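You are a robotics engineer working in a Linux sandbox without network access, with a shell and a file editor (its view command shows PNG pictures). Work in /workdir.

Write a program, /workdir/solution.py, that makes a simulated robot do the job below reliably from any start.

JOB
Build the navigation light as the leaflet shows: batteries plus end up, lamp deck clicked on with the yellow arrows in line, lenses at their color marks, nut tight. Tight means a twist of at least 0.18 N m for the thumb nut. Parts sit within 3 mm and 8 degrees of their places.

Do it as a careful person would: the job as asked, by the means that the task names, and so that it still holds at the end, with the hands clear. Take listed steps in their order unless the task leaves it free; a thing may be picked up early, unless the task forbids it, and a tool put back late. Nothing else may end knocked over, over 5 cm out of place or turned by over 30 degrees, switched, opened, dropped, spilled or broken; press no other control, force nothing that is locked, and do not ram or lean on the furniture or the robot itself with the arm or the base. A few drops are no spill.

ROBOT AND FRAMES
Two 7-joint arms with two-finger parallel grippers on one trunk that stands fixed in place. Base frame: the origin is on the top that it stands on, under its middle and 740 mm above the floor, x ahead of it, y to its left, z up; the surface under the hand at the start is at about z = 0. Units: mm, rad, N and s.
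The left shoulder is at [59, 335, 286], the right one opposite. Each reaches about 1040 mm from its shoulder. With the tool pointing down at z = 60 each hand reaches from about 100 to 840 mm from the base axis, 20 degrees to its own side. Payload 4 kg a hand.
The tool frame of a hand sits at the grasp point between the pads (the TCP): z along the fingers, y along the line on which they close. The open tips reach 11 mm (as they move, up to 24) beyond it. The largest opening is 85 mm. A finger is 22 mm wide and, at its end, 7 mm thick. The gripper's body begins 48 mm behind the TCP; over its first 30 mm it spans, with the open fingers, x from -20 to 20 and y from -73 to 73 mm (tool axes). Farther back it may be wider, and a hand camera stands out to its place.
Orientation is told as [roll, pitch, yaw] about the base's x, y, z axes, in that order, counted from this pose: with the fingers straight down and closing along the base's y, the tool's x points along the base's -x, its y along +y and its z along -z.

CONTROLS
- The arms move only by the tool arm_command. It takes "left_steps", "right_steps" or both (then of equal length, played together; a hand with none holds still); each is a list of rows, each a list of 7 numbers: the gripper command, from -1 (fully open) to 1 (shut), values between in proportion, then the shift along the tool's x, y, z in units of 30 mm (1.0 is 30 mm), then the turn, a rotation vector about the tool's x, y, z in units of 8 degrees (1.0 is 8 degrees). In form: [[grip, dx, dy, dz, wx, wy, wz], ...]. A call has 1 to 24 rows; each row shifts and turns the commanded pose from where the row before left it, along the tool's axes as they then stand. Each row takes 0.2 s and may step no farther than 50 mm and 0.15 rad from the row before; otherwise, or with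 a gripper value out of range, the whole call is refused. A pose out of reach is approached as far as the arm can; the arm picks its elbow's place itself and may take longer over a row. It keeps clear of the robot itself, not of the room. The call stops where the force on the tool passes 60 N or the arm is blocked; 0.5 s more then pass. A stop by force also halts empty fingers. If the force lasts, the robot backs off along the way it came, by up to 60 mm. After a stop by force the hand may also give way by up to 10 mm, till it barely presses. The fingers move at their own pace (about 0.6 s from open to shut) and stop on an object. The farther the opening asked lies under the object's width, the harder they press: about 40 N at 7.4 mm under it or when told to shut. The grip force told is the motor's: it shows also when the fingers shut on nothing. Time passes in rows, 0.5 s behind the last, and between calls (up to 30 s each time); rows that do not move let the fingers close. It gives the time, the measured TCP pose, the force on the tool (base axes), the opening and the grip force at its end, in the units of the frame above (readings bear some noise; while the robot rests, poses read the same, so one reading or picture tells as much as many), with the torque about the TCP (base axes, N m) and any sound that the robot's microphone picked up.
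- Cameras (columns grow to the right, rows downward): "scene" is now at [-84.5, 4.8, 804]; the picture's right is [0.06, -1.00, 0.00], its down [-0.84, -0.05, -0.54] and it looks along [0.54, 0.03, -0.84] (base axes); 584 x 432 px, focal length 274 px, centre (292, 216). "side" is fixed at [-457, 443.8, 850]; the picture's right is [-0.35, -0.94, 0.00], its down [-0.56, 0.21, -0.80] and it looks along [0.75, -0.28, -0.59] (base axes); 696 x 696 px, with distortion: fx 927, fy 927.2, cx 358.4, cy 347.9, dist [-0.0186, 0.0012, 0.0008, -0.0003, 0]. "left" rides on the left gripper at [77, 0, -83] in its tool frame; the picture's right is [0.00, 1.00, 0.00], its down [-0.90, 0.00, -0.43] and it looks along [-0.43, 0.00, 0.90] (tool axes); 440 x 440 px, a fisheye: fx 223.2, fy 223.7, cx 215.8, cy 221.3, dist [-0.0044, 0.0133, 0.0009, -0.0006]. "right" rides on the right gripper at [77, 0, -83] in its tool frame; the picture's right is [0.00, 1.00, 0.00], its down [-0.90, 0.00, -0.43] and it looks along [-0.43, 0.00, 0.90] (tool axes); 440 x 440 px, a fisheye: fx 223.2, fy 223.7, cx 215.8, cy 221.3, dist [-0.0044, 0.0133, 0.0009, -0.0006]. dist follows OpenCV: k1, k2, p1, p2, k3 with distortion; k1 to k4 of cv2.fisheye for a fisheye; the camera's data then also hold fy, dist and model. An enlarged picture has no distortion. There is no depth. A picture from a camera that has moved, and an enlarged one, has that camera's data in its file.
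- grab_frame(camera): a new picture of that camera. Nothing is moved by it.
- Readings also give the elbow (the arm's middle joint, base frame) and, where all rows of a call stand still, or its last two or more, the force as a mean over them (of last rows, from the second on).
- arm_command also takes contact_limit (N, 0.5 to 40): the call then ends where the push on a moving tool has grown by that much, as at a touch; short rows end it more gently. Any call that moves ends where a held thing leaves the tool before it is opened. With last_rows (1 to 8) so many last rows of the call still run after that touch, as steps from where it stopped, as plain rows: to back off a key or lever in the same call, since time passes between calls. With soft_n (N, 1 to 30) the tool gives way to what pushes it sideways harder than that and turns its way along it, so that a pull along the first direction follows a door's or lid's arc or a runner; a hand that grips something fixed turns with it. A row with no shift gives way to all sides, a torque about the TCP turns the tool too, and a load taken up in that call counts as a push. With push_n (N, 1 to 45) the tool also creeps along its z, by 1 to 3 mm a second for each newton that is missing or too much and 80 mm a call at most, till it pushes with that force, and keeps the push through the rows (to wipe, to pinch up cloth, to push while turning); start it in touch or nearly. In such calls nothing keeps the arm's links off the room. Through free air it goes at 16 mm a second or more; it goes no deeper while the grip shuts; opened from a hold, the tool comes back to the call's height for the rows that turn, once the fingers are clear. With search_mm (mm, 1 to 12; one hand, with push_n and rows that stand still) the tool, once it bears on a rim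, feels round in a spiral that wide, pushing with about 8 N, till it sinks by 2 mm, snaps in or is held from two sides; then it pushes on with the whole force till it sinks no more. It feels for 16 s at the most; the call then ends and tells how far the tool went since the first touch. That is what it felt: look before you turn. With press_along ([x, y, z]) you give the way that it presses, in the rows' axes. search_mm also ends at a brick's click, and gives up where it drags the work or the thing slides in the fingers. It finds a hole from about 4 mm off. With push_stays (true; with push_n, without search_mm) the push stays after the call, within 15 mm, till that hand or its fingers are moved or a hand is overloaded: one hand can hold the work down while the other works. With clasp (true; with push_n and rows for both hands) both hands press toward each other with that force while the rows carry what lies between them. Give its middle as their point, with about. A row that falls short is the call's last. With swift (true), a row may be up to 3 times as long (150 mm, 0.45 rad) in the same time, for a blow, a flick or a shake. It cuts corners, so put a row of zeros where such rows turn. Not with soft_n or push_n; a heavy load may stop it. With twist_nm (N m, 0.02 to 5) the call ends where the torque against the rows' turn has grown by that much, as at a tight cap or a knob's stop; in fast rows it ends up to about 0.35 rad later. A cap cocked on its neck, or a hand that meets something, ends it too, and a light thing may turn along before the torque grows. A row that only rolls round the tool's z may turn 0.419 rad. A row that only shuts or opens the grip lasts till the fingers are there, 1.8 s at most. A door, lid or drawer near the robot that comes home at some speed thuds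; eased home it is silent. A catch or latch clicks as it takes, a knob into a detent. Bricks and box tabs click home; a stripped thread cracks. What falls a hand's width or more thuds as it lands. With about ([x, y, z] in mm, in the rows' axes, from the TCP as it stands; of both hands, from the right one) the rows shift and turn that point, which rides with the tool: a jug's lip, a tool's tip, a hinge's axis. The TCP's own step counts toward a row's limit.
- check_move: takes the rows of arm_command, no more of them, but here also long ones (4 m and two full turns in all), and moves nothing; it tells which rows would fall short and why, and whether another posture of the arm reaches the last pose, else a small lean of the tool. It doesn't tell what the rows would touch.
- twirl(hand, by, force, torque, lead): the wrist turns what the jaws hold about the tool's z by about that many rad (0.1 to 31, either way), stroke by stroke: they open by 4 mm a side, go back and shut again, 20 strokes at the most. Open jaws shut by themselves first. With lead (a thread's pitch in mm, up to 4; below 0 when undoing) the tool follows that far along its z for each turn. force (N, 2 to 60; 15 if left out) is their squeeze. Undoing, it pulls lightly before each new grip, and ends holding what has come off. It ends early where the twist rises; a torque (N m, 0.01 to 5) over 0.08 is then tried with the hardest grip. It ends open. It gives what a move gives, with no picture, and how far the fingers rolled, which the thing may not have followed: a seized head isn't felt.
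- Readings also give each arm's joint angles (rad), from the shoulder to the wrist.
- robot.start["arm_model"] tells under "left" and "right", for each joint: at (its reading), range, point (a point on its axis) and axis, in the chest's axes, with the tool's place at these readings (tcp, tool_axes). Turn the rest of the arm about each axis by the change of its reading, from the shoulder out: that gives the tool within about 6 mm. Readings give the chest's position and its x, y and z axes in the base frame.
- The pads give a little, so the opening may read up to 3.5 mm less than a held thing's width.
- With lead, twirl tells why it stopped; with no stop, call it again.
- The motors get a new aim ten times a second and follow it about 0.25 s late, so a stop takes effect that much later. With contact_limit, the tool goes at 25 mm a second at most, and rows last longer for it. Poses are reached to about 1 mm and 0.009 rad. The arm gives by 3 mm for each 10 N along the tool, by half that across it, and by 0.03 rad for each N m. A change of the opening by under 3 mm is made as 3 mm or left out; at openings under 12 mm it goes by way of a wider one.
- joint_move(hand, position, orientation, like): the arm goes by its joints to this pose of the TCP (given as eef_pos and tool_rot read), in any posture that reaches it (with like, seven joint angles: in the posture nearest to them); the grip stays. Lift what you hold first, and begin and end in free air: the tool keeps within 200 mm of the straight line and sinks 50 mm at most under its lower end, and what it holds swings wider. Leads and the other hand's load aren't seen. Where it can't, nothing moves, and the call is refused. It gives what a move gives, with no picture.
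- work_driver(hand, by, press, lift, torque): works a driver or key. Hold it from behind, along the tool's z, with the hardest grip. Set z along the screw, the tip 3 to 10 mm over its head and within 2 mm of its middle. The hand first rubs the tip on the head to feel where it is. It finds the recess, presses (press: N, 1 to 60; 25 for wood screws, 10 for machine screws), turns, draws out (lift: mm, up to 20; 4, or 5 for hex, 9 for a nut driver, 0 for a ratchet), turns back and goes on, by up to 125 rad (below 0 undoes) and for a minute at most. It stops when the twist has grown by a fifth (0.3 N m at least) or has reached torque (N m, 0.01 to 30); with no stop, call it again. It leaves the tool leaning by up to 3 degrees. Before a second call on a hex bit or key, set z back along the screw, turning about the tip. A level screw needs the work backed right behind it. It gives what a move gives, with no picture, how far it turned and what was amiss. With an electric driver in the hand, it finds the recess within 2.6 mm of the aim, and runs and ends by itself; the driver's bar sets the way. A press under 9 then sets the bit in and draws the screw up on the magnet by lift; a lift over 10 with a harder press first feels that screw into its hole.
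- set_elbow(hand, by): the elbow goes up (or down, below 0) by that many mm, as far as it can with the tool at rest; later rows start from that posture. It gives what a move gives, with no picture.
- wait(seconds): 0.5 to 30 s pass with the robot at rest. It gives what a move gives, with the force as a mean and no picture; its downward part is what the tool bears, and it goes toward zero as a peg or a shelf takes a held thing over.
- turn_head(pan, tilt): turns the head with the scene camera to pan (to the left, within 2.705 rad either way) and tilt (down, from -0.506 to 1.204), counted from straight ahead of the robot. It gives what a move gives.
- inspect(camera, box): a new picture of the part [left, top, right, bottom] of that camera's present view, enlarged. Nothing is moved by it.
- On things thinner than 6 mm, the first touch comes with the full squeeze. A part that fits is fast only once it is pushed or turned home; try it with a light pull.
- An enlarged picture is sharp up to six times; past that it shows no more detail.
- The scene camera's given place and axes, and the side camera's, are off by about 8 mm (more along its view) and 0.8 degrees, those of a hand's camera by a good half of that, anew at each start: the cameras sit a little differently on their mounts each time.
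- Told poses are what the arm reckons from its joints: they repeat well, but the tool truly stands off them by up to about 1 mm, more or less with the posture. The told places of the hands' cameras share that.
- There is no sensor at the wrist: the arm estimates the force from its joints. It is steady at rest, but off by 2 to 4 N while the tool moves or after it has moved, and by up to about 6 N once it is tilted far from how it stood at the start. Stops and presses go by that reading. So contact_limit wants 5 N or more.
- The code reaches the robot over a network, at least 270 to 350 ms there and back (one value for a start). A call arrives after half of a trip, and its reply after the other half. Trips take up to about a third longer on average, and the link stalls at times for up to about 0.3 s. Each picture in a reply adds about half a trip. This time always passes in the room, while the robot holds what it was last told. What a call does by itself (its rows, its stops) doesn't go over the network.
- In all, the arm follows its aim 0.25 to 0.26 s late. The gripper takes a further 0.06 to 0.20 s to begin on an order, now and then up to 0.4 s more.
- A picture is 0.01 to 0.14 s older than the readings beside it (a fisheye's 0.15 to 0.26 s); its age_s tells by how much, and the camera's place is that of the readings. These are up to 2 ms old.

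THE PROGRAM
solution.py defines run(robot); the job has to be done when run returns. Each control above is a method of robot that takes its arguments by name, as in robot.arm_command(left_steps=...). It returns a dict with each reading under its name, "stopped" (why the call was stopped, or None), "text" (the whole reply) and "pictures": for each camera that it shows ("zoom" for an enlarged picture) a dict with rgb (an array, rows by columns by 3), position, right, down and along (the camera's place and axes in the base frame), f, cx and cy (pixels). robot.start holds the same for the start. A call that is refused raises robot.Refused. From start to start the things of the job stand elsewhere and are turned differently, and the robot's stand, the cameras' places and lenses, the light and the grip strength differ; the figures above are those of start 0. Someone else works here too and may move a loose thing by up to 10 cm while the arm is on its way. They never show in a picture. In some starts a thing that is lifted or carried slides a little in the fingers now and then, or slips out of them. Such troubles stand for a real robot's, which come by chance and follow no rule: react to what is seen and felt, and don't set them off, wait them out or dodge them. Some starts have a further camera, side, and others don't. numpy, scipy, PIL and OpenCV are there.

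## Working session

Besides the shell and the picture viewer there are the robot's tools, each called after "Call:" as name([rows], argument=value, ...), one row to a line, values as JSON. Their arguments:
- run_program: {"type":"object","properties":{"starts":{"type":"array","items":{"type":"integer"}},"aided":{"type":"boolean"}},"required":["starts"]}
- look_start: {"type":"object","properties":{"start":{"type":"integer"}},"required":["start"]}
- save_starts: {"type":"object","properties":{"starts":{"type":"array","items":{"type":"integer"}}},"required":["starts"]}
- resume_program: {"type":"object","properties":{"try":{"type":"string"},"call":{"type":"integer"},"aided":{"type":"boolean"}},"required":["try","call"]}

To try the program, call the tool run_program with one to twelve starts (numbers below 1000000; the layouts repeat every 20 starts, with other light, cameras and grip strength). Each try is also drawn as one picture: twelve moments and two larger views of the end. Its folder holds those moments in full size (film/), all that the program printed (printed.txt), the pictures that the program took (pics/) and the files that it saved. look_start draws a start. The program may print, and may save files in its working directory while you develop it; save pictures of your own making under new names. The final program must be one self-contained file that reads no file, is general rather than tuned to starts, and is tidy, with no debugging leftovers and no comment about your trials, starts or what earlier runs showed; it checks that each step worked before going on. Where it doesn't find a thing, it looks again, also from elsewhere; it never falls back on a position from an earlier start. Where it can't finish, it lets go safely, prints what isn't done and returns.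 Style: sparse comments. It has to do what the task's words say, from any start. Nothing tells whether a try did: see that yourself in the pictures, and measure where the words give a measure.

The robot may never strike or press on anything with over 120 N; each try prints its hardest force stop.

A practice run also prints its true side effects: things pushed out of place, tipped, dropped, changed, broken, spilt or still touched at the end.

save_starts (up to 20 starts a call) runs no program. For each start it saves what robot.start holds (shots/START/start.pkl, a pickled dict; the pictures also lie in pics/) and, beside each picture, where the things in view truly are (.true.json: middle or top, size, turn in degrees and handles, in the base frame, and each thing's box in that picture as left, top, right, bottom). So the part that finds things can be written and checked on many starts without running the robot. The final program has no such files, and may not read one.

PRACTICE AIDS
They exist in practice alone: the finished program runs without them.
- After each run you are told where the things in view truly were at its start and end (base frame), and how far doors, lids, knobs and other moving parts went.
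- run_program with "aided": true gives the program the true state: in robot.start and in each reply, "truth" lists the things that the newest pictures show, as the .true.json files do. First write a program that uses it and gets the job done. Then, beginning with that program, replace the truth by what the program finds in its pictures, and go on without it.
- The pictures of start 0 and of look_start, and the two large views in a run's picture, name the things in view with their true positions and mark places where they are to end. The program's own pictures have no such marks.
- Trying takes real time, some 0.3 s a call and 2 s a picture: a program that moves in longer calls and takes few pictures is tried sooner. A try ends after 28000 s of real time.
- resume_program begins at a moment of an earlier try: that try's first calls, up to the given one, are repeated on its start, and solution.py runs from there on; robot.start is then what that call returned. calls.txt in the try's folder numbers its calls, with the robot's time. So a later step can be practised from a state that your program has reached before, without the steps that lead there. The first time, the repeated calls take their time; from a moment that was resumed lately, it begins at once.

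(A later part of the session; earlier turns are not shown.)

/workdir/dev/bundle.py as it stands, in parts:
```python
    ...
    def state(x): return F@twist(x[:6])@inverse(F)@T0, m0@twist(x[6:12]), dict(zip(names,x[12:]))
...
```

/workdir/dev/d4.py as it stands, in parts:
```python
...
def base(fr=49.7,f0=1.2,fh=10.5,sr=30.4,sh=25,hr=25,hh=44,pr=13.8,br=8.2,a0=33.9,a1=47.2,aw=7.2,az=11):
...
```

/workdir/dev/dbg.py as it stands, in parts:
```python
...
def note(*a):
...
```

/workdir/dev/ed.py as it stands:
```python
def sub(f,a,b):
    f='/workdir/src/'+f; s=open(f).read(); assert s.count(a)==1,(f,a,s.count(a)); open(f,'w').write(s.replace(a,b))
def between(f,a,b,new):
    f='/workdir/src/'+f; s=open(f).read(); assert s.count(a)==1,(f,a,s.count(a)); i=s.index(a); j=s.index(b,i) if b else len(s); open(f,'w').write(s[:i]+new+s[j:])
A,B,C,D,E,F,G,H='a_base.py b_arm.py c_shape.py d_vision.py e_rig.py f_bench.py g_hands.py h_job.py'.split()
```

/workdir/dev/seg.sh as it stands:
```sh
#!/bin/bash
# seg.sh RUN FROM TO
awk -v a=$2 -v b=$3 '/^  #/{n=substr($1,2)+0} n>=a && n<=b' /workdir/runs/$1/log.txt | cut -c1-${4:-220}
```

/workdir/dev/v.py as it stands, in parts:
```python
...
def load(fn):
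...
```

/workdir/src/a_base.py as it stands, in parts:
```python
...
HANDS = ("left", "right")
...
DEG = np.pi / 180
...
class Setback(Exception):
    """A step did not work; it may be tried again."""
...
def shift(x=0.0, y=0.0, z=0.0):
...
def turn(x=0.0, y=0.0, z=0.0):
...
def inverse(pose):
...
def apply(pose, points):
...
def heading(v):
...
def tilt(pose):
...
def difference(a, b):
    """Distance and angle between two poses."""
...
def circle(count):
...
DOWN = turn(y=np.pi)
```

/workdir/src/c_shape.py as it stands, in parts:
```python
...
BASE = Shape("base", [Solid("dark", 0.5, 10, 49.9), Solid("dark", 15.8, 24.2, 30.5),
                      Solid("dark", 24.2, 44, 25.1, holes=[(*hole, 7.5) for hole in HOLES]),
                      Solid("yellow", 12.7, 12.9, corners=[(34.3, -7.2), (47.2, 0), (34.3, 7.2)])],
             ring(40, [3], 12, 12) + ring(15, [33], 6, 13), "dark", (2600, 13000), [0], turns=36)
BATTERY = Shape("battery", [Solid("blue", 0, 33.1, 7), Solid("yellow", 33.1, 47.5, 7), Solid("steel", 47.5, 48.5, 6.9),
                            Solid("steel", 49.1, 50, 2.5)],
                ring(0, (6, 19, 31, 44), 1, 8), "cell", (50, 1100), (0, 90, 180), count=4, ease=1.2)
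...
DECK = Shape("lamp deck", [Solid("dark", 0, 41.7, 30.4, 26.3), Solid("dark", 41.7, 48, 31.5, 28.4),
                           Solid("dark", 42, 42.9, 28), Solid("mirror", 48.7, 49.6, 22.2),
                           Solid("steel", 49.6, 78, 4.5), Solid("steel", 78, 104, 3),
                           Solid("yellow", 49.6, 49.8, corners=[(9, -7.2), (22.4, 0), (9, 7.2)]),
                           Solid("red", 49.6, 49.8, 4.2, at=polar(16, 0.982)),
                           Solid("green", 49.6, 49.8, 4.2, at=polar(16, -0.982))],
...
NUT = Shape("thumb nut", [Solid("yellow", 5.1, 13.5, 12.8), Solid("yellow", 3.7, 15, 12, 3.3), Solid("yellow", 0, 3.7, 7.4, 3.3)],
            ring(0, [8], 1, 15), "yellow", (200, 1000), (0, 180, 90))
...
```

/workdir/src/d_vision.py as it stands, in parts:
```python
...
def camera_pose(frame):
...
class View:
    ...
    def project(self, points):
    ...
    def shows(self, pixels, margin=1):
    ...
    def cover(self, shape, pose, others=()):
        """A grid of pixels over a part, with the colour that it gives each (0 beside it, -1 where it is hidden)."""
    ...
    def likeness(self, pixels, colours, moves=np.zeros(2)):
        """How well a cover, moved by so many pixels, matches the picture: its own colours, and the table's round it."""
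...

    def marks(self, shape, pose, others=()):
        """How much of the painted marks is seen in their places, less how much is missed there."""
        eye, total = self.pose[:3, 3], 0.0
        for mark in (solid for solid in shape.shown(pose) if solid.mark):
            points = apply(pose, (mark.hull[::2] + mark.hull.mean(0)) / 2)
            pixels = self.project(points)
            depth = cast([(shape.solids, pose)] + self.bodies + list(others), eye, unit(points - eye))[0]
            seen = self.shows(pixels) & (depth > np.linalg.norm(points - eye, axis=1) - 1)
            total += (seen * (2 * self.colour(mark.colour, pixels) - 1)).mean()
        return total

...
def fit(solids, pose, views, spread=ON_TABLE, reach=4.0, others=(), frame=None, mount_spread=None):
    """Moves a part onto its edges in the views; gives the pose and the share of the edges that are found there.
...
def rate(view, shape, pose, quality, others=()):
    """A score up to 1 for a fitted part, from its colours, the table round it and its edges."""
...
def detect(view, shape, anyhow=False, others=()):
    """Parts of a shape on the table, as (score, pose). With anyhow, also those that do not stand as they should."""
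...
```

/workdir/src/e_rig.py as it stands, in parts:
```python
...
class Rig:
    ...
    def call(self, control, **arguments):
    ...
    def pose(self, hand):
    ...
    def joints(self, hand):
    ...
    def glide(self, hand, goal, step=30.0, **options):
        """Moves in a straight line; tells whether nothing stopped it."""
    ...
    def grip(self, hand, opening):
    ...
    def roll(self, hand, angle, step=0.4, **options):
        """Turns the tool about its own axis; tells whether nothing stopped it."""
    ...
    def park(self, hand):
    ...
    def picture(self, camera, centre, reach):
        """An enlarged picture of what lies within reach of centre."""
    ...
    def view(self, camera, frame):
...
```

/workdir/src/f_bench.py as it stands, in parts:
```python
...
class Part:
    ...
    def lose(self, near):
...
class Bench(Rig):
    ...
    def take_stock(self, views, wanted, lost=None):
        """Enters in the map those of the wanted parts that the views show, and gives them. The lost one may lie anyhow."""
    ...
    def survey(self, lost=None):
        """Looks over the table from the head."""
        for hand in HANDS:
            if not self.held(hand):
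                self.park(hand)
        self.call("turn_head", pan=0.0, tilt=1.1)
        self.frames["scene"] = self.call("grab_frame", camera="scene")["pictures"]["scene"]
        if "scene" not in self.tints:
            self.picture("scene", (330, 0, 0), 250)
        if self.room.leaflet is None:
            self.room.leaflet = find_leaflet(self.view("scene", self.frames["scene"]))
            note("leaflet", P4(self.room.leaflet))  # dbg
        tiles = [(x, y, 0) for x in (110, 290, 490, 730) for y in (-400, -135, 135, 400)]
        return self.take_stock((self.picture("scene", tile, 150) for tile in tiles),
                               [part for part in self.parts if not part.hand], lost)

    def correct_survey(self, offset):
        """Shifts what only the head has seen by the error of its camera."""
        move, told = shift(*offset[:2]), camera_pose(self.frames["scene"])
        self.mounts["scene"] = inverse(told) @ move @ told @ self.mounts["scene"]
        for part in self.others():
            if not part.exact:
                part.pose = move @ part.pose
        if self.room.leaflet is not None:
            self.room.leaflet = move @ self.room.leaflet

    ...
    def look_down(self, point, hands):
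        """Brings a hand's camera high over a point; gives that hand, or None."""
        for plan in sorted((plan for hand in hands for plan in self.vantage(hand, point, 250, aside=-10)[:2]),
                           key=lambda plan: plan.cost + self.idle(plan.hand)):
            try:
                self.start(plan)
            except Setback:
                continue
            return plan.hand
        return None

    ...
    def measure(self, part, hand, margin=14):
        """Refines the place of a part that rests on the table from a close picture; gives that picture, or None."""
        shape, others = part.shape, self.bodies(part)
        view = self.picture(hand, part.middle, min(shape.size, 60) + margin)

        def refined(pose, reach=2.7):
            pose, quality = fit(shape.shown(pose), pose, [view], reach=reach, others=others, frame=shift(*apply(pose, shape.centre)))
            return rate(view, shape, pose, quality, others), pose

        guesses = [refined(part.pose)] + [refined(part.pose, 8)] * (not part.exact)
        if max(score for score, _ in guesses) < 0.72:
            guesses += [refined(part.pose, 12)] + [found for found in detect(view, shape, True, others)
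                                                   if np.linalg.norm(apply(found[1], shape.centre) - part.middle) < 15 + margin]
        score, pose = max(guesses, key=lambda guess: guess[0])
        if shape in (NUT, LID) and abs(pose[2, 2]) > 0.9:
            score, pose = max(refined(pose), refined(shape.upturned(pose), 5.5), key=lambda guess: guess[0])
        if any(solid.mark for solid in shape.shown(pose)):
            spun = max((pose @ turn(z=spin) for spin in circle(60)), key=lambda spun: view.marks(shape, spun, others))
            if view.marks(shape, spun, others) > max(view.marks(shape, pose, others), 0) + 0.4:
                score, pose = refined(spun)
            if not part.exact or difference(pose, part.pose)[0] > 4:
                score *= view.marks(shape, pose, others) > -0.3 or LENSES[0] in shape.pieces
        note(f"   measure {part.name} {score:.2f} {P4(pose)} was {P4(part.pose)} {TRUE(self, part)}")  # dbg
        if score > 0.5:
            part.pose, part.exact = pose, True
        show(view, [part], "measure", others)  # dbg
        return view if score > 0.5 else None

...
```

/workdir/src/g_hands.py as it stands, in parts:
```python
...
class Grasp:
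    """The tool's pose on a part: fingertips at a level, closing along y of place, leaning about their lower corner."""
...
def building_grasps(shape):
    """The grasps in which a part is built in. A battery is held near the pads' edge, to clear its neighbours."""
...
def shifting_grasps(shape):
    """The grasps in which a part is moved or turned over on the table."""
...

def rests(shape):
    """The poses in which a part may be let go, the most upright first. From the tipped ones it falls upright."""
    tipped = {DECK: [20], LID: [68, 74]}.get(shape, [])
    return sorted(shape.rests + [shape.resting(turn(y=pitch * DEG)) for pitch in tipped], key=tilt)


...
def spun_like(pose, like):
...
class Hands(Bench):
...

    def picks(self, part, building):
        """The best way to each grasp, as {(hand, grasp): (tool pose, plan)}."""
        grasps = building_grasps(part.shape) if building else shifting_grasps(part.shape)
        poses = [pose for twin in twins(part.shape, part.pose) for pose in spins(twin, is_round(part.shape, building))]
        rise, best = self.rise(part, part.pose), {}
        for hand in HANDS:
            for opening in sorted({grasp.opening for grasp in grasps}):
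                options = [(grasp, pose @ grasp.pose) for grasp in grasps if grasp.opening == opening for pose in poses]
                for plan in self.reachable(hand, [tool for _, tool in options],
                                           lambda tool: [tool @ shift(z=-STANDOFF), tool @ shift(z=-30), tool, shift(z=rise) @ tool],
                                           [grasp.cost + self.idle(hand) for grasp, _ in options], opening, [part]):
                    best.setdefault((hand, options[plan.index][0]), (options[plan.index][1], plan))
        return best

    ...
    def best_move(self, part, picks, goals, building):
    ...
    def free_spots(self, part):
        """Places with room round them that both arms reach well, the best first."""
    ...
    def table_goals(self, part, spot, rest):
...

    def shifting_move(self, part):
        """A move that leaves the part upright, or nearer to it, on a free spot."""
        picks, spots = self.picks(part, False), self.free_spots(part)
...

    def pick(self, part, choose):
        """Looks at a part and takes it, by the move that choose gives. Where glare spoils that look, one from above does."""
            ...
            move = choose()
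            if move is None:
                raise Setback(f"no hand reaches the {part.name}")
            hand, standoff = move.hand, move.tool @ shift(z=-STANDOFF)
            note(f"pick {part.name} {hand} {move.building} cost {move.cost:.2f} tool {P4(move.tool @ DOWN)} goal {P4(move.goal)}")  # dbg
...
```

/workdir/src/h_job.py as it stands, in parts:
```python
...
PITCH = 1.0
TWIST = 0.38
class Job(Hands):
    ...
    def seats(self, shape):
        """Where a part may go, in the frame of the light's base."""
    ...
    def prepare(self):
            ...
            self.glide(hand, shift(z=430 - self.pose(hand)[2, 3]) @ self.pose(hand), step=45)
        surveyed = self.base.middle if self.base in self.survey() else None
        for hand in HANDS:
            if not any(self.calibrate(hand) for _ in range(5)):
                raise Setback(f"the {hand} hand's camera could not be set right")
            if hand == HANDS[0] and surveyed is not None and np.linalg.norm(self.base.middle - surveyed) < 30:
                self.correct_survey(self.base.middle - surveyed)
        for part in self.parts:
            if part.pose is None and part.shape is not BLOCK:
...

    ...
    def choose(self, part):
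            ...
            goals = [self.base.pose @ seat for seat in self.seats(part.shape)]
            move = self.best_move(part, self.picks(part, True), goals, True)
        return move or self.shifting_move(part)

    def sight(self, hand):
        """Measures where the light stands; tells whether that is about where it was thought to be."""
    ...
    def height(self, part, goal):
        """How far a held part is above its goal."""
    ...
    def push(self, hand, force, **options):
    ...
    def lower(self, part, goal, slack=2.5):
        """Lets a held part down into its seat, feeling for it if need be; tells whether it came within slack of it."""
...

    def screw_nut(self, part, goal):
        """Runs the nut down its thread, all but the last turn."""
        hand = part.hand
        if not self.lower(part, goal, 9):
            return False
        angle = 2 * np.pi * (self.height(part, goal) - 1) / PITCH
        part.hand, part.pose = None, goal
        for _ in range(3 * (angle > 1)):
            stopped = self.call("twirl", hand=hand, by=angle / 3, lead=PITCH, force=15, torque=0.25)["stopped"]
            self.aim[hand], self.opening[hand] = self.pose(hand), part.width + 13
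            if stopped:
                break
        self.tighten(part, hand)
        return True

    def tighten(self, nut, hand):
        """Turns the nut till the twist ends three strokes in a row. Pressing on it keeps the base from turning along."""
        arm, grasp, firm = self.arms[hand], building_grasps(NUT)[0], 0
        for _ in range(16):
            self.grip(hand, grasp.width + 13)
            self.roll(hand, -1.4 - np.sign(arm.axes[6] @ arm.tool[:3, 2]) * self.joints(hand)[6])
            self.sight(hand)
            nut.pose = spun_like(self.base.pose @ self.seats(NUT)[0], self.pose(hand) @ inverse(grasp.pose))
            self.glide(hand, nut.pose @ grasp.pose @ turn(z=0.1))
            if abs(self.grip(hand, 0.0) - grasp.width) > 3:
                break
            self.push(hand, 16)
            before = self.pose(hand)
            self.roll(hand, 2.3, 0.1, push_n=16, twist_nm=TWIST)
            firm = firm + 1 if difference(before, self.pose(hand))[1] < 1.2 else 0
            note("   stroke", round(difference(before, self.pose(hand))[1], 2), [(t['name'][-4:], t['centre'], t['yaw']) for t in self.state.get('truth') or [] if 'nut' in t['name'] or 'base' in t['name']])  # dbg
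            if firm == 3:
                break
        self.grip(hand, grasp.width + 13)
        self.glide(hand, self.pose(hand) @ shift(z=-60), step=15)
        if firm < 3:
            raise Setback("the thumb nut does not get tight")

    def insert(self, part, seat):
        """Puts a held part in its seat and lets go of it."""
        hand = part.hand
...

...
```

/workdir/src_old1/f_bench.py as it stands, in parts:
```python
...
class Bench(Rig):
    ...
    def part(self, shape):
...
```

View /workdir/m.png

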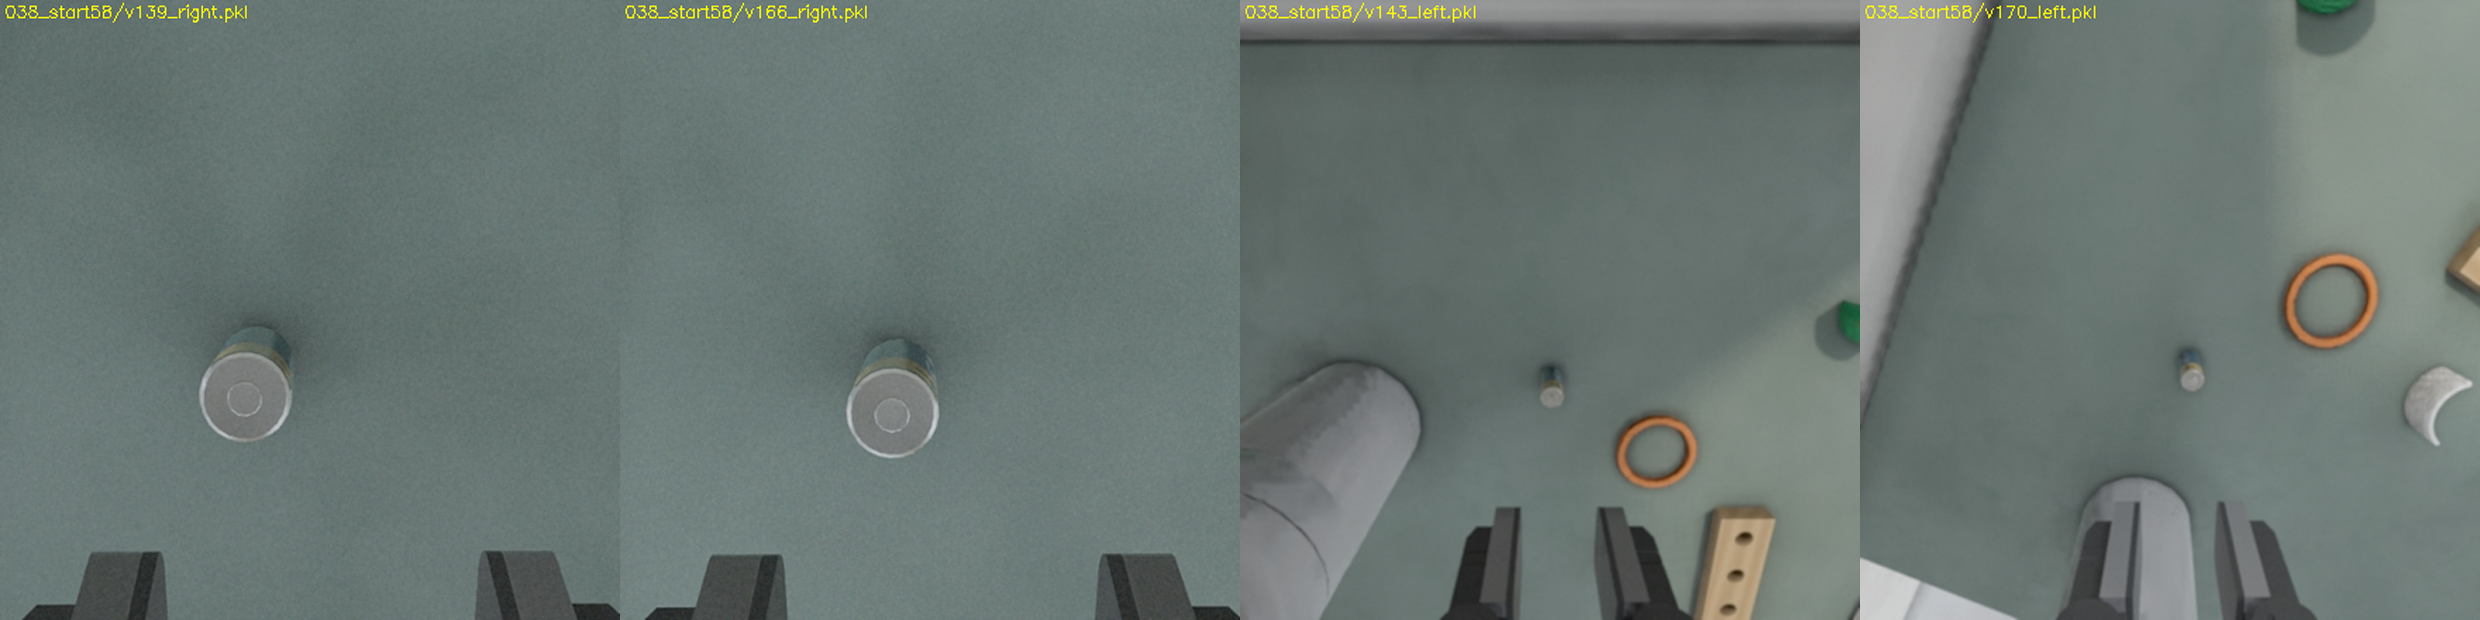

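```bash
cd /workdir/dev; python - <<'X'
from ed import *
# local search in measure
sub(D,'''    def marks(self, shape, pose, others=()):''','''    def nearby(self, shape, pose, reach, others=()):
        """The pose, shifted over the table by up to reach to where the part matches the picture best."""
        middle = apply(pose, shape.centre)
        shifts = np.insert(np.mgrid[-12:13, -12:13].reshape(2, -1).T, 2, 0, axis=1) * reach / 12
        inside, halo = self.likeness(*self.cover(shape, pose, others), self.project(middle + shifts) - self.project(middle))
        return shift(*shifts[np.argmax(inside * (0.3 + 0.7 * halo))]) @ pose

    def marks(self, shape, pose, others=()):''')
sub(F,'''            guesses += [refined(part.pose, 12)] + [found for found in detect(view, shape, True, others)
                                                   if np.linalg.norm(apply(found[1], shape.centre) - part.middle) < 15 + margin]
''','''            guesses += [refined(part.pose, 12), refined(view.nearby(shape, part.pose, margin, others), 4)]
            guesses += [found for found in detect(view, shape, True, others)
                        if np.linalg.norm(apply(found[1], shape.centre) - part.middle) < 15 + margin]
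''')
sub(F,"point, 250, aside=-10)","point, 250, aside=-45)")
between(F,"    def correct_survey(self, offset):","        self.mounts[\"scene\"] = inverse",'''    def correct_survey(self):
        """Shifts what only the head has seen by the error of its camera, which the base's true place shows."""
        for hand in HANDS:
            self.park(hand)
        offsets = [(self.base.pose - pose)[:2, 3] for _, pose in detect(self.picture("scene", self.base.middle, 120), BASE)]
        offset = min(offsets, key=np.linalg.norm, default=(0, 0))
        note("survey offset", offsets)  # dbg
        if np.linalg.norm(offset) > 40:
            return
        move, told = shift(*offset), camera_pose(self.frames["scene"])
''')
sub(H,'''        surveyed = self.base.middle if self.base in self.survey() else None
''','''        self.survey()
''')
sub(H,'''            if hand == HANDS[0] and surveyed is not None and np.linalg.norm(self.base.middle - surveyed) < 30:
                self.correct_survey(self.base.middle - surveyed)
''','''            if hand == HANDS[0]:
                self.correct_survey()
''')
sub(F,'''        return self.take_stock((self.picture("scene", tile, 150) for tile in tiles),
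                               [part for part in self.parts if not part.hand], lost)''','''        self.take_stock((self.picture("scene", tile, 150) for tile in tiles), [part for part in self.parts if not part.hand], lost)''')
# grasps for fallen parts
sub(G,'''def rests(shape):''','''def rescuing_grasps(shape):
    """Grasps from above on a part that has fallen over, to get it out of a tight place."""
    grasps = []
    for place in (inverse(rest) @ turn(z=yaw) for rest in shape.rests[1:] if shape is not DECK for yaw in circle(4)):
        width = round(np.ptp(apply(inverse(place), shape.hull)[:, 1]), 1)
        grasps += [Grasp(2, width, lean, flip, 1.5, 7 - lean / 9, place) for lean in (0, 22, 45) for flip in (False, True)]
    return grasps


def rests(shape):''')
sub(G,'''    def picks(self, part, building):
        """The best way to each grasp, as {(hand, grasp): (tool pose, plan)}."""
        grasps = building_grasps(part.shape) if building else shifting_grasps(part.shape)
''','''    def picks(self, part, grasps, building):
        """The best way to each grasp, as {(hand, grasp): (tool pose, plan)}."""
''')
sub(H,"self.picks(part, True), goals, True)","self.picks(part, building_grasps(part.shape), True), goals, True)")
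between(G,"    def shifting_move(self, part):","    def pick(self, part, choose):",'''    def open_goals(self, part, goals):
        """Of the goals for a part, those at which it stands, or lies so that a hand can come at its top slantwise."""
        if abs(goals[0][2, 2]) > 0.1:
            return goals
        tools = [shift(*apply(goal, part.shape.centre)[:2], 30) @ turn(z=heading(goal[:, 2])) @ turn(y=45 * DEG) @ DOWN @ turn(z=flip)
                 for goal in goals for flip in (0, np.pi)]
        plans = [plan for hand in HANDS for plan in self.plans(hand, [[tool] for tool in tools], 0.0, 70, [part])]
        return [goals[i] for i in sorted({plan.index // 2 for plan in plans if plan.cost < 1.5})]

    def shifting_move(self, part, grasps):
        """A move that leaves the part upright, or nearer to it, on a free spot."""
        picks, spots = self.picks(part, grasps, False), self.free_spots(part)
        for rest in rests(part.shape):
            if not picks or tilt(rest) > tilt(part.pose) + 0.3:
                break
            moves = []
            for k, spot in enumerate(spots):
                goals = self.open_goals(part, self.table_goals(part, spot, rest))
                move = goals and self.best_move(part, picks, goals, False)
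                if move:
                    move.cost += 0.4 * k
                    moves.append(move)
                    if len(moves) == 3:
                        break
            if moves:
                return min(moves, key=lambda move: move.cost)
        return None

''')
sub(H,'''        return move or self.shifting_move(part)
''','''        return move or self.shifting_move(part, shifting_grasps(part.shape)) or self.shifting_move(part, rescuing_grasps(part.shape))
''')
sub(G,'''            if move is None:
                raise Setback''','''            if move is None:
                part.lose(part.middle)
                raise Setback''')
# nut
between(H,"    def screw_nut(self, part, goal):","    def insert(self, part, seat):",'''    def screw_nut(self, part, goal):
        """Runs the nut down its thread, all but the last turn. At the thread's start it may jump off and take again."""
        hand = part.hand
        if not self.lower(part, goal, 9.5):
            return False
        angle = 2 * np.pi * (self.height(part, goal) - 1) / PITCH
        part.hand, part.pose, self.opening[hand] = None, goal, part.width + 13
        for _ in range(8):
            if angle < 1:
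                break
            reply = self.call("twirl", hand=hand, by=min(angle, 11), lead=PITCH, force=15, torque=0.25)
            self.aim[hand] = self.pose(hand)
            if not reply["stopped"]:
                angle -= 11
            elif "come off" in reply["stopped"]:
                self.grip(hand, part.width + 13)
            else:
                break
        self.tighten(part, hand)
        return True

    def tighten(self, nut, hand):
        """Turns the nut till the twist ends three strokes in a row. Pressing on it keeps the base from turning along."""
        arm, grasp, firm = self.arms[hand], building_grasps(NUT)[0], 0
        for _ in range(40):
            self.grip(hand, grasp.width + 13)
            self.roll(hand, -1.4 - np.sign(arm.axes[6] @ arm.tool[:3, 2]) * self.joints(hand)[6])
            self.sight(hand)
            nut.pose = spun_like(self.base.pose @ self.seats(NUT)[0], self.pose(hand) @ inverse(grasp.pose))
            self.glide(hand, nut.pose @ grasp.pose @ turn(z=0.1))
            if abs(self.grip(hand, 0.0) - grasp.width) > 3:
                break
            self.push(hand, 16)
            before = self.pose(hand)
            self.roll(hand, 2.3, 0.1, push_n=16, twist_nm=TWIST)
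            firm = firm + 1 if difference(before, self.pose(hand))[1] < 1.2 else 0
            note("   stroke", round(difference(before, self.pose(hand))[1], 2), [(t['name'][-4:], t['centre'], t['yaw']) for t in self.state.get('truth') or [] if 'nut' in t['name'] or 'base' in t['name']])  # dbg
            if firm == 3:
                break
        self.grip(hand, grasp.width + 13)
        self.glide(hand, self.pose(hand) @ shift(z=-60), step=15)
        if firm < 3:
            raise Setback("the thumb nut does not get tight")

''')
X
cat > t5.py <<'X'
from v import *
for f in ('139_right','166_right'):
    v=load(f'038_start58/v{f}.pkl'); p=shift(206.6,381.3); p2=v.nearby(BATTERY,p,26); p3,q=fit(BATTERY.solids,p2,[v],reach=4); print(p2[:3,3],p3[:3,3],q,rate(v,BATTERY,p3,q))
X
python t5.py; cd ..; ./mk.py resume runs/038_start55/state_046.pkl stop 2
```

```text
[208.77 363.97   0.  ] [208.59 365.82   0.  ] 0.6262695719746983 0.5937003284290825
[208.77 363.97   0.  ] [208.14 365.89   0.  ] 0.6523513221698612 0.6022388758574032
```

Call:
resume_program(try="038_start55", call=46, aided=true)

```text
start 55: the program ran to its end; ended at 219 s after 67 calls; force stops 0; side effects: none; picture: runs/039_start55/film.png
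truly, at the start (base frame, mm): light base middle [270.0, -2.0, 22.0], turned 90.0 degrees; battery middle [369.0, -134.0, 25.0], turned -72.0 degrees; battery middle [253.0, 297.0, 25.0], turned -70.0 degrees; battery middle [197.0, 92.0, 25.0], turned -159.0 degrees; battery middle [235.0, 75.0, 25.0], turned 92.0 degrees; seal ring middle [291.0, -174.0, 4.0], turned -179.0 degrees; lamp ring middle [398.0, 23.0, 10.0], turned 37.0 degrees; lens segment middle [404.0, -26.0, 18.0], turned 53.0 degrees; lens segment middle [83.0, 195.0, 18.0], turned 16.0 degrees; lens segment middle [406.0, 131.0, 18.0], turned -36.0 degrees; lid middle [129.0, -21.0, 8.0], turned 20.0 degrees; lamp deck middle [132.0, -196.0, 32.0], turned -147.0 degrees; thumb nut middle [305.0, -272.0, 8.0], turned 33.0 degrees; navigation light leaflet middle [562.0, -107.0, 133.0], turned -94.0 degrees; cell block middle [320.0, 168.0, 9.0], turned -90.0 degrees
truly, at the end (base frame, mm): light base middle [270.0, -2.0, 22.0], turned 90.0 degrees; battery middle [260.0, -11.0, 43.0], turned -27.0 degrees; battery middle [253.0, 297.0, 25.0], turned -70.0 degrees; battery middle [280.0, 8.0, 43.0], turned -154.0 degrees; battery middle [433.0, 257.0, 7.0], turned -150.0 degrees; seal ring middle [291.0, -174.0, 4.0], turned -179.0 degrees; lamp ring middle [398.0, 23.0, 10.0], turned 37.0 degrees; lens segment middle [404.0, -26.0, 18.0], turned 53.0 degrees; lens segment middle [83.0, 195.0, 18.0], turned 16.0 degrees; lens segment middle [406.0, 131.0, 18.0], turned -36.0 degrees; lid middle [129.0, -21.0, 8.0], turned 20.0 degrees; lamp deck middle [132.0, -196.0, 32.0], turned -147.0 degrees; thumb nut middle [305.0, -272.0, 8.0], turned 33.0 degrees; cell block middle [320.0, 168.0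, 9.0], turned -90.0 degrees; navigation light leaflet middle [562.0, -107.0, 133.0], turned -94.0 degrees
```

```bash
cd /workdir/dev; ./seg.sh 039_start55 46 130 200 | head -60
```

```text
  #47 [107.7] joint r  p[236.4, 69.8, 143.7] r[-0.002, 0.002, -1.049] F[-2.3, 0.9, -1.0] Tz0.13 w85.0/0.1  
  #48 [109.1] arm_c r  p[236.8, 69.8, 144.1] r[-0.004, 0.0, -1.047] F[-1.1, 0.7, -1.2] Tz0.11 w31.5/0.2  
   measure battery 0.85 (235.6 75.2 -0.0|y-0.0 t0.0) was (233.8 74.7 -0.0|y-0.0 t0.0) TRUE d[-1.2 -0.3 -0. ] y92.0 t0
  #50 [111.0] arm_c r  p[239.3, 69.8, 91.0] r[0.002, -0.005, -1.047] F[-1.6, 0.2, 0.4] Tz0.24 w31.5/0.1  
  #51 [113.2] arm_c r {'contact_limit': 9} p[238.2, 70.4, 58.6] r[0.002, -0.005, -1.047] F[0.2, 1.2, -1.7] Tz0.32 w31.5/0.0  
  #52 [114.6] arm_c r  p[238.3, 70.5, 59.0] r[0.002, -0.005, -1.047] F[0.2, 1.3, -1.3] Tz0.32 w14.0/43.3  
  #53 [116.2] arm_c r  p[238.4, 70.0, 131.3] r[0.002, -0.005, -1.047] F[-0.1, 0.4, -1.3] Tz-0.02 w14.0/42.9  
  #54 [120.8] joint r  p[206.2, -65.6, 131.3] r[0.002, -0.005, -2.358] F[-1.7, 1.6, -1.2] Tz0.08 w14.0/42.8  
   measure base 0.91 (270.7 -2.3 0.0|y179.9 t0.0) was (270.3 -2.2 0.0|y179.7 t0.0) TRUE d[ 0.3 -0.2  0.3] y90.0 t0
   grip battery q0.92 [-0.0 0.3 0.0|0.1 -0.0 0.0] TRUE d[ 0.1 -0.8 -0.7] y16.0 t1
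   grip battery q0.91 [-0.1 0.4 0.2|0.2 -0.1 0.0] 
  #57 [123.6] arm_c r  p[257.4, -15.8, 131.4] r[0.002, -0.007, -2.358] F[0.7, -0.1, -1.4] Tz0.14 w0.0/34.4 STOP:stopped in row 4 (right hand): the held thing left the tool; the commanded pose is now t
SETBACK the battery slipped out of the hand
search battery [210.24 -62.    97.29]
  #58 [125.9] joint r  p[249.4, -39.5, 250.2] r[0.002, 0.005, -2.615] F[-1.1, 1.5, 0.1] Tz-0.17 w0.0/34.1  
   seen battery 0.53 (219.1 -75.8 6.9|y34.9 t90.0) was None
   measure battery 0.77 (219.4 -75.4 6.9|y37.1 t90.0) was (219.1 -75.8 6.9|y34.9 t90.0) TRUE d[-0.5 -0.3 -0.1] y128.0 t90
pick battery right False cost 2.07 tool (196.3 -86.4 22.2|y127.8 t20.0) goal (417.5 276.7 6.9|y-60.0 t90.0)
  #61 [138.3] joint r  p[178.6, -63.3, 101.9] r[0.007, 0.349, 2.236] F[1.6, 2.6, -0.7] Tz0.07 w0.0/34.1  
  #62 [139.9] arm_c r  p[178.5, -63.3, 102.0] r[0.0, 0.352, 2.232] F[0.9, 1.8, -1.3] Tz0.1 w67.9/0.1  
   measure battery 0.97 (219.9 -75.6 6.9|y37.4 t90.0) was (219.4 -75.4 6.9|y37.1 t90.0) TRUE d[-0.3  0.3 -0.1] y128.0 t90
  #64 [141.9] arm_c r  p[190.2, -78.0, 52.5] r[-0.004, 0.345, 2.232] F[1.4, 3.3, -2.5] Tz0.1 w67.9/0.0  
  #65 [144.1] arm_c r {'contact_limit': 9} p[197.2, -87.2, 21.3] r[-0.004, 0.347, 2.232] F[-1.1, 0.0, 0.5] Tz0.36 w67.9/0.0  
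  #66 [145.9] arm_c r  p[196.7, -86.1, 23.5] r[-0.005, 0.349, 2.229] F[-0.5, 2.2, 2.8] Tz-0.13 w50.4/43.5  
  #67 [147.7] arm_c r  p[196.2, -86.8, 107.5] r[-0.009, 0.348, 2.229] F[-0.2, 3.6, -3.1] Tz-0.26 w50.4/42.8  
  #68 [154.0] joint r  p[425.3, 251.7, 95.1] r[-0.007, 0.351, -2.623] F[0.0, 2.0, -2.9] Tz-0.04 w50.4/42.5  
   grip battery q0.91 [-0.1 0.3 -0.0|0.0 -0.0 0.1] TRUE d[ 0.5 -0.3 -0.4] y-151.0 t90
   grip battery q1.01 [-1.6 0.5 2.1|0.0 -0.4 0.3] 
  #70 [156.1] arm_c r  p[424.7, 252.4, 37.7] r[-0.007, 0.353, -2.622] F[-2.0, 1.7, -3.3] Tz0.03 w50.4/42.8  
  #71 [157.9] arm_c r {'contact_limit': 6} p[424.7, 252.7, 23.3] r[-0.007, 0.351, -2.623] F[-1.6, 2.6, -2.9] Tz0.04 w50.4/43.0  
  #72 [159.1] arm_c r  p[424.6, 252.6, 23.2] r[0.002, 0.347, -2.619] F[-0.8, 2.3, -3.0] Tz0.05 w64.0/0.1  
  #73 [160.7] arm_c r  p[406.3, 242.1, 79.3] r[0.0, 0.347, -2.619] F[0.4, 1.7, -3.0] Tz-0.14 w64.0/0.1  
pick battery right True cost 0.25 tool (199.2 94.8 59.0|y-140.0 t0.0) goal (280.4 7.4 18.0|y44.9 t0.0)
  #74 [163.2] joint r  p[199.2, 94.7, 144.2] r[-0.002, 0.005, -2.443] F[-1.2, 2.0, 0.3] Tz0.08 w64.0/0.0  
  #75 [164.6] arm_c r  p[199.1, 94.5, 144.0] r[0.0, 0.002, -2.445] F[-1.6, 2.2, -0.9] Tz0.09 w31.8/0.1  
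   measure battery 1.06 (197.1 91.6 -0.0|y-0.0 t0.0) was (194.6 90.9 -0.0|y0.0 t0.0) TRUE d[-2.4 -1.1 -0. ] y-159.0 t0
  #77 [166.5] arm_c r  p[201.5, 94.9, 90.2] r[0.004, -0.003, -2.445] F[-0.8, 2.0, 0.1] Tz0.2 w31.8/0.1  
  #78 [168.7] arm_c r {'contact_limit': 9} p[201.7, 95.6, 58.9] r[0.004, -0.002, -2.443] F[-0.6, 1.2, -0.5] Tz0.29 w31.8/0.0  
  #79 [170.1] arm_c r  p[201.6, 95.4, 58.5] r[0.004, -0.002, -2.443] F[-0.6, 1.3, -0.2] Tz0.29 w14.0/43.1  
  #80 [171.7] arm_c r  p[201.6, 96.0, 131.0] r[0.002, -0.002, -2.443] F[-0.2, 2.1, -2.5] Tz-0.11 w14.0/43.1  
  #81 [173.6] joint r  p[234.6, -38.5, 131.1] r[0.002, -0.005, -2.356] F[-0.5, 2.9, -1.0] Tz0.07 w14.0/43.1  
   measure base 0.86 (270.6 -2.1 -0.0|y180.0 t0.0) was (270.7 -2.3 0.0|y179.9 t0.0) TRUE d[ 0.7 -0.3  0.3] y90.0 t0
   grip battery q0.83 [-0.3 0.3 0.0|0.1 -0.1 -0.0] TRUE d[ 0.3  0.3 -0.4] y-154.0 t1
   grip battery q0.83 [-0.6 0.4 0.4|0.3 -0.2 -0.3] 
  #84 [176.3] arm_c r  p[284.4, 12.0, 130.5] r[0.009, -0.002, -2.356] F[0.1, 2.2, -2.0] Tz0.22 w14.0/42.9  
  #85 [177.9] arm_c r {'contact_limit': 9} p[284.5, 12.0, 111.7] r[0.009, -0.002, -2.356] F[-1.2, 1.8, -2.7] Tz0.02 w14.0/42.8  
  #86 [178.9] arm_c r  p[284.7, 12.2, 112.2] r[0.009, 0.0, -2.356] F[-1.3, 1.9, -2.6] Tz0.01 w14.0/43.2  
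  #87 [180.1] arm_c r {'contact_limit': 9} p[284.6, 12.2, 105.8] r[0.009, 0.0, -2.356] F[-1.9, 0.6, -2.1] Tz0.18 w14.0/42.3  
  #88 [182.5] arm_c r {'contact_limit': 7} p[284.5, 12.1, 76.3] r[0.009, 0.0, -2.356] F[-2.1, 2.4, 0.1] Tz0.21 w14.0/42.9  
   battery height -0.2 off [ 0.1  -0.28]
  #89 [184.1] arm_c r {'push_n': 10} p[284.5, 12.3, 76.2] r[0.009, -0.002, -2.356] F[-3.2, 0.5, 10.4] Tz0.21 w14.0/42.4  
   battery height -0.3 off [ 0.02 -0.16]
  #90 [185.9] arm_c r  p[284.4, 12.2, 76.1] r[0.009, -0.002, -2.356] F[-2.1, 1.4, -1.6] Tz0.22 w21.7/0.1  
  #91 [187.7] arm_c r  p[284.3, 11.7, 136.1] r[0.009, 0.002, -2.355] F[-0.2, 1.5, 0.1] Tz-0.01 w21.7/0.0  
   measure base 0.94 (270.6 -2.2 -0.0|y-179.9 t0.0) was (270.6 -2.1 -0.0|y180.0 t0.0) TRUE d[ 0.6 -0.1  0.2] y90.0 t0
   confirm battery q0.97 (0.6 -0.1 0.7|y-0.0 t0.6) TRUE d[ 0.7 -0.2  0.7] y-154.0 t0
STATE 93 1
pick battery right True cost 0.14 tool (364.5 -136.1 59.0|y-180.0 t0.0) goal (260.8 -11.9 18.0|y-134.9 t0.0)
  #94 [191.1] joint r  p[364.0, -136.0, 143.8] r[0.0, 0.0, 3.138] F[0.9, 2.3, -2.3] Tz-0.07 w21.7/0.0  
  #95 [192.5] arm_c r  p[364.0, -136.4, 143.9] r[0.002, 0.0, 3.14] F[1.3, 1.8, -2.4] Tz-0.06 w32.5/0.0  
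```

```bash
cd /workdir; ls runs/039_start55/state*; ./mk.py resume runs/038_start55/state_046.pkl stop 4
```

```text
runs/039_start55/state_046.pkl
runs/039_start55/state_093.pkl
runs/039_start55/state_113.pkl
```

Call:
resume_program(try="038_start55", call=46, aided=true)

```text
start 55: the program ran to its end; ended at 399 s after 152 calls; force stops 0; side effects: none; picture: runs/040_start55/film.png
truly, at the start (base frame, mm): light base middle [270.0, -2.0, 22.0], turned 90.0 degrees; battery middle [369.0, -134.0, 25.0], turned -72.0 degrees; battery middle [253.0, 297.0, 25.0], turned -70.0 degrees; battery middle [197.0, 92.0, 25.0], turned -159.0 degrees; battery middle [235.0, 75.0, 25.0], turned 92.0 degrees; seal ring middle [291.0, -174.0, 4.0], turned -179.0 degrees; lamp ring middle [398.0, 23.0, 10.0], turned 37.0 degrees; lens segment middle [404.0, -26.0, 18.0], turned 53.0 degrees; lens segment middle [83.0, 195.0, 18.0], turned 16.0 degrees; lens segment middle [406.0, 131.0, 18.0], turned -36.0 degrees; lid middle [129.0, -21.0, 8.0], turned 20.0 degrees; lamp deck middle [132.0, -196.0, 32.0], turned -147.0 degrees; thumb nut middle [305.0, -272.0, 8.0], turned 33.0 degrees; navigation light leaflet middle [562.0, -107.0, 133.0], turned -94.0 degrees; cell block middle [320.0, 168.0, 9.0], turned -90.0 degrees
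truly, at the end (base frame, mm): light base middle [266.0, -3.0, 22.0], turned 92.0 degrees; battery middle [256.0, 6.0, 43.0], turned 167.0 degrees; battery middle [276.0, -13.0, 43.0], turned -94.0 degrees; battery middle [275.0, 7.0, 43.0], turned -177.0 degrees; battery middle [257.0, -13.0, 43.0], turned 18.0 degrees; seal ring middle [291.0, -174.0, 4.0], turned -179.0 degrees; lamp ring middle [398.0, 23.0, 10.0], turned 37.0 degrees; lens segment middle [404.0, -26.0, 18.0], turned 53.0 degrees; lens segment middle [83.0, 195.0, 18.0], turned 16.0 degrees; lens segment middle [406.0, 131.0, 18.0], turned -36.0 degrees; lid middle [129.0, -21.0, 8.0], turned 20.0 degrees; lamp deck middle [132.0, -196.0, 32.0], turned -147.0 degrees; thumb nut middle [305.0, -272.0, 8.0], turned 33.0 degrees; cell block middle [320.0, 168.0, 9.0], turned -90.0 degrees; navigation light leaflet middle [562.0, -107.0, 133.0], turned -94.0 degrees
```

```bash
cd /workdir; dev/sum.py 040; ./mk.py resume runs/038_start25/state_386.pkl
```

```text
== 040_start55 STATE 196 4 
  #82 battery FEEL at 9.1
  #95 stopped (right hand): the held thing left the tool; the commanded pose is now the measured one stopped (right hand): the held thin
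  #95 SETBACK the battery slipped out of the hand
  #95 search battery [ 368.92 -134.18  115.7 ]
  #96 pick battery left False cost 4.47 tool (364.1 -93.8 23.5|y8.0 t45.0) goal (355.0 -65.0 6.9|y-90.0 t90.0)
  #101 search battery [385.85 -90.79   6.94]
  #103 pick battery left False cost 3.35 tool (363.2 -96.0 23.5|y8.1 t45.0) goal (355.0 -65.0 6.9|y-90.0 t90.0)
  #113 REFUSED joint_move it found no way there; nothing moved
  #113 REFUSED joint_move it found no way there; nothing moved
  #115 SETBACK the battery cannot be brought to its place
  #123 pick battery left False cost 2.96 tool (346.8 -104.3 46.9|y-119.9 t45.0) goal (355.0 -65.0 6.9|y-90.0 t90.0)
  #124 pick battery left False cost 1.87 tool (359.7 -65.2 26.0|y-99.8 t0.0) goal (367.5 -68.3 6.9|y-120.0 t90.0)
  #139 pick battery left False cost 2.38 tool (341.0 -114.2 23.5|y-120.0 t45.0) goal (355.0 -90.0 0.0|y0.0 t0.0)
  seal [] 
  nut  
  conf .99 .94 .83 .82 
  low ['#101 battery 0.48', '#107 battery 0.48']
```

Call:
resume_program(try="038_start25", call=386, aided=true)

```text
start 25: the program ran to its end; ended at 1177 s after 169 calls; force stops 0; side effects: none; picture: runs/041_start25/film.png
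truly, at the start (base frame, mm): light base middle [211.0, -99.0, 22.0], turned 93.0 degrees; battery middle [205.0, 169.0, 25.0], turned 127.0 degrees; battery middle [276.0, 224.0, 25.0], turned -7.0 degrees; battery middle [118.0, 120.0, 25.0], turned -132.0 degrees; battery middle [330.0, -3.0, 25.0], turned -17.0 degrees; seal ring middle [54.0, -154.0, 4.0], turned 176.0 degrees; lamp ring middle [312.0, -381.0, 10.0], turned 69.0 degrees; lens segment middle [110.0, 50.0, 18.0], turned -61.0 degrees; lens segment middle [307.0, -159.0, 18.0], turned 64.0 degrees; lens segment middle [193.0, 2.0, 18.0], turned 85.0 degrees; lid middle [203.0, -370.0, 8.0], turned 157.0 degrees; lamp deck middle [182.0, -206.0, 32.0], turned 164.0 degrees; thumb nut middle [225.0, -491.0, 8.0], turned -144.0 degrees; navigation light leaflet middle [470.0, -178.0, 133.0], turned -88.0 degrees; cell block middle [270.0, 68.0, 9.0], turned -90.0 degrees
truly, at the end (base frame, mm): light base middle [218.0, -106.0, 22.0], turned 75.0 degrees; battery middle [230.0, -98.0, 43.0], turned -43.0 degrees; battery middle [205.0, -113.0, 43.0], turned -159.0 degrees; battery middle [224.0, -118.0, 43.0], turned -153.0 degrees; battery middle [210.0, -94.0, 43.0], turned -77.0 degrees; seal ring middle [218.0, -106.0, 28.0], turned 163.0 degrees; lamp ring middle [218.0, -106.0, 90.0], turned 115.0 degrees; lens segment middle [201.0, -120.0, 92.0], turned -141.0 degrees; lens segment middle [211.0, -86.0, 92.0], turned 107.0 degrees; lens segment middle [236.0, -112.0, 92.0], turned -16.0 degrees; lid middle [218.0, -106.0, 116.0], turned 100.0 degrees; lamp deck middle [218.0, -106.0, 84.0], turned 75.0 degrees; thumb nut middle [218.0, -106.0, 131.0], turned 103.0 degrees
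```

```bash
cd /workdir; dev/sum.py 041; grep -h -B12 "slipped out" runs/03[238]*/log.txt | grep -E "slipped out|left the tool" | cut -c1-150
```

```text
== 041_start25 END 1177.2 1336 168 
  #0 pick thumb nut left False cost 1.75 tool (227.8 -481.5 26.3|y80.0 t35.0) goal (355.0 180.0 0.0|y0.0 t0.0)
  #402 search thumb nut [355.   180.01   7.5 ]
  #437 SETBACK the fingers missed the thumb nut
  #438 search thumb nut [354.65 179.47   7.5 ]
  #450 stopped (left hand): the held thing left the tool; the commanded pose is now the measured one heard: thud | stopped (left hand): t
  #450 heard: thud 
  #450 SETBACK the thumb nut slipped out of the hand
  #451 search thumb nut [364.43  99.99  79.1 ]
  #452 pick thumb nut left False cost 5.50 tool (313.4 33.5 28.2|y148.1 t2.0) goal (358.8 186.5 12.8|y-120.0 t90.0)
  #468 pick thumb nut left False cost 3.46 tool (346.3 164.9 26.3|y-120.0 t45.0) goal (355.0 180.0 0.0|y0.0 t0.0)
  seal [] 
  nut h10.8 h5.8 2.3(81,133) 2.29(80,1) 2.3(80,-129) 2.11(82,124) 0.12(81,120) 0.26(79,106) 0.28(75,103) 
  conf .78 
  low ['#402 thumb nut 0.36', '#438 thumb nut 0.00']
  #216 [415.1] arm_c l  p[399.9, 176.4, 146.6] r[-0.004, 0.0, -2.368] F[0.1, 1.7, -1.6] Tz-0.06 w0.0/37.2 STOP:stopped in row 4 (left hand): the held 
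SETBACK the lamp deck slipped out of the hand
  #176 [299.0] arm_c r  p[235.3, 208.9, 146.8] r[-0.002, -0.004, 0.695] F[-0.2, -0.3, -0.6] Tz-0.06 w0.0/27.7 STOP:stopped in row 4 (right hand): the 
SETBACK the lamp deck slipped out of the hand
  #343 [634.8] joint l  p[334.7, -202.4, 142.1] r[-0.002, -0.016, 0.0] F[5.1, 1.6, 2.4] Tz-0.04 w0.0/32.0 STOP:stopped (left hand): the held thing lef
SETBACK the thumb nut slipped out of the hand
  #192 [357.6] arm_c r  p[390.8, -21.3, 156.0] r[-0.002, 0.007, -3.005] F[-0.4, -0.2, -0.2] Tz0.05 w0.0/29.3 STOP:stopped in row 5 (right hand): the h
SETBACK the lamp deck slipped out of the hand
  #253 [457.8] joint r  p[269.8, 205.8, 119.7] r[0.0, 0.0, -2.866] F[0.0, 1.2, -1.9] Tz-0.19 w0.0/33.1 STOP:stopped (right hand): the held thing left 
SETBACK the white lens slipped out of the hand
  #283 [516.5] arm_c l  p[419.3, 398.5, 120.2] r[-0.002, -0.005, 2.344] F[0.1, 0.9, -2.3] Tz-0.02 w0.0/33.4 STOP:stopped in row 4 (left hand): the hel
SETBACK the green lens slipped out of the hand
  #238 [402.3] joint r  p[393.2, -69.2, 176.7] r[0.005, -0.007, -0.63] F[0.2, 0.0, -0.7] Tz-0.04 w0.0/27.2 STOP:stopped (right hand): the held thing l
SETBACK the white lens slipped out of the hand
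  #334 [555.7] arm_c r  p[211.7, -64.5, 121.9] r[0.002, -0.003, -0.087] F[-0.2, -0.9, -0.7] Tz-0.02 w0.0/29.1 STOP:stopped in row 4 (right hand): the 
SETBACK the red lens slipped out of the hand
  #57 [123.5] arm_c r  p[257.1, -16.3, 130.6] r[0.007, -0.012, -2.363] F[0.1, 0.2, -2.4] Tz0.21 w0.0/34.3 STOP:stopped in row 4 (right hand): the held
SETBACK the battery slipped out of the hand
```

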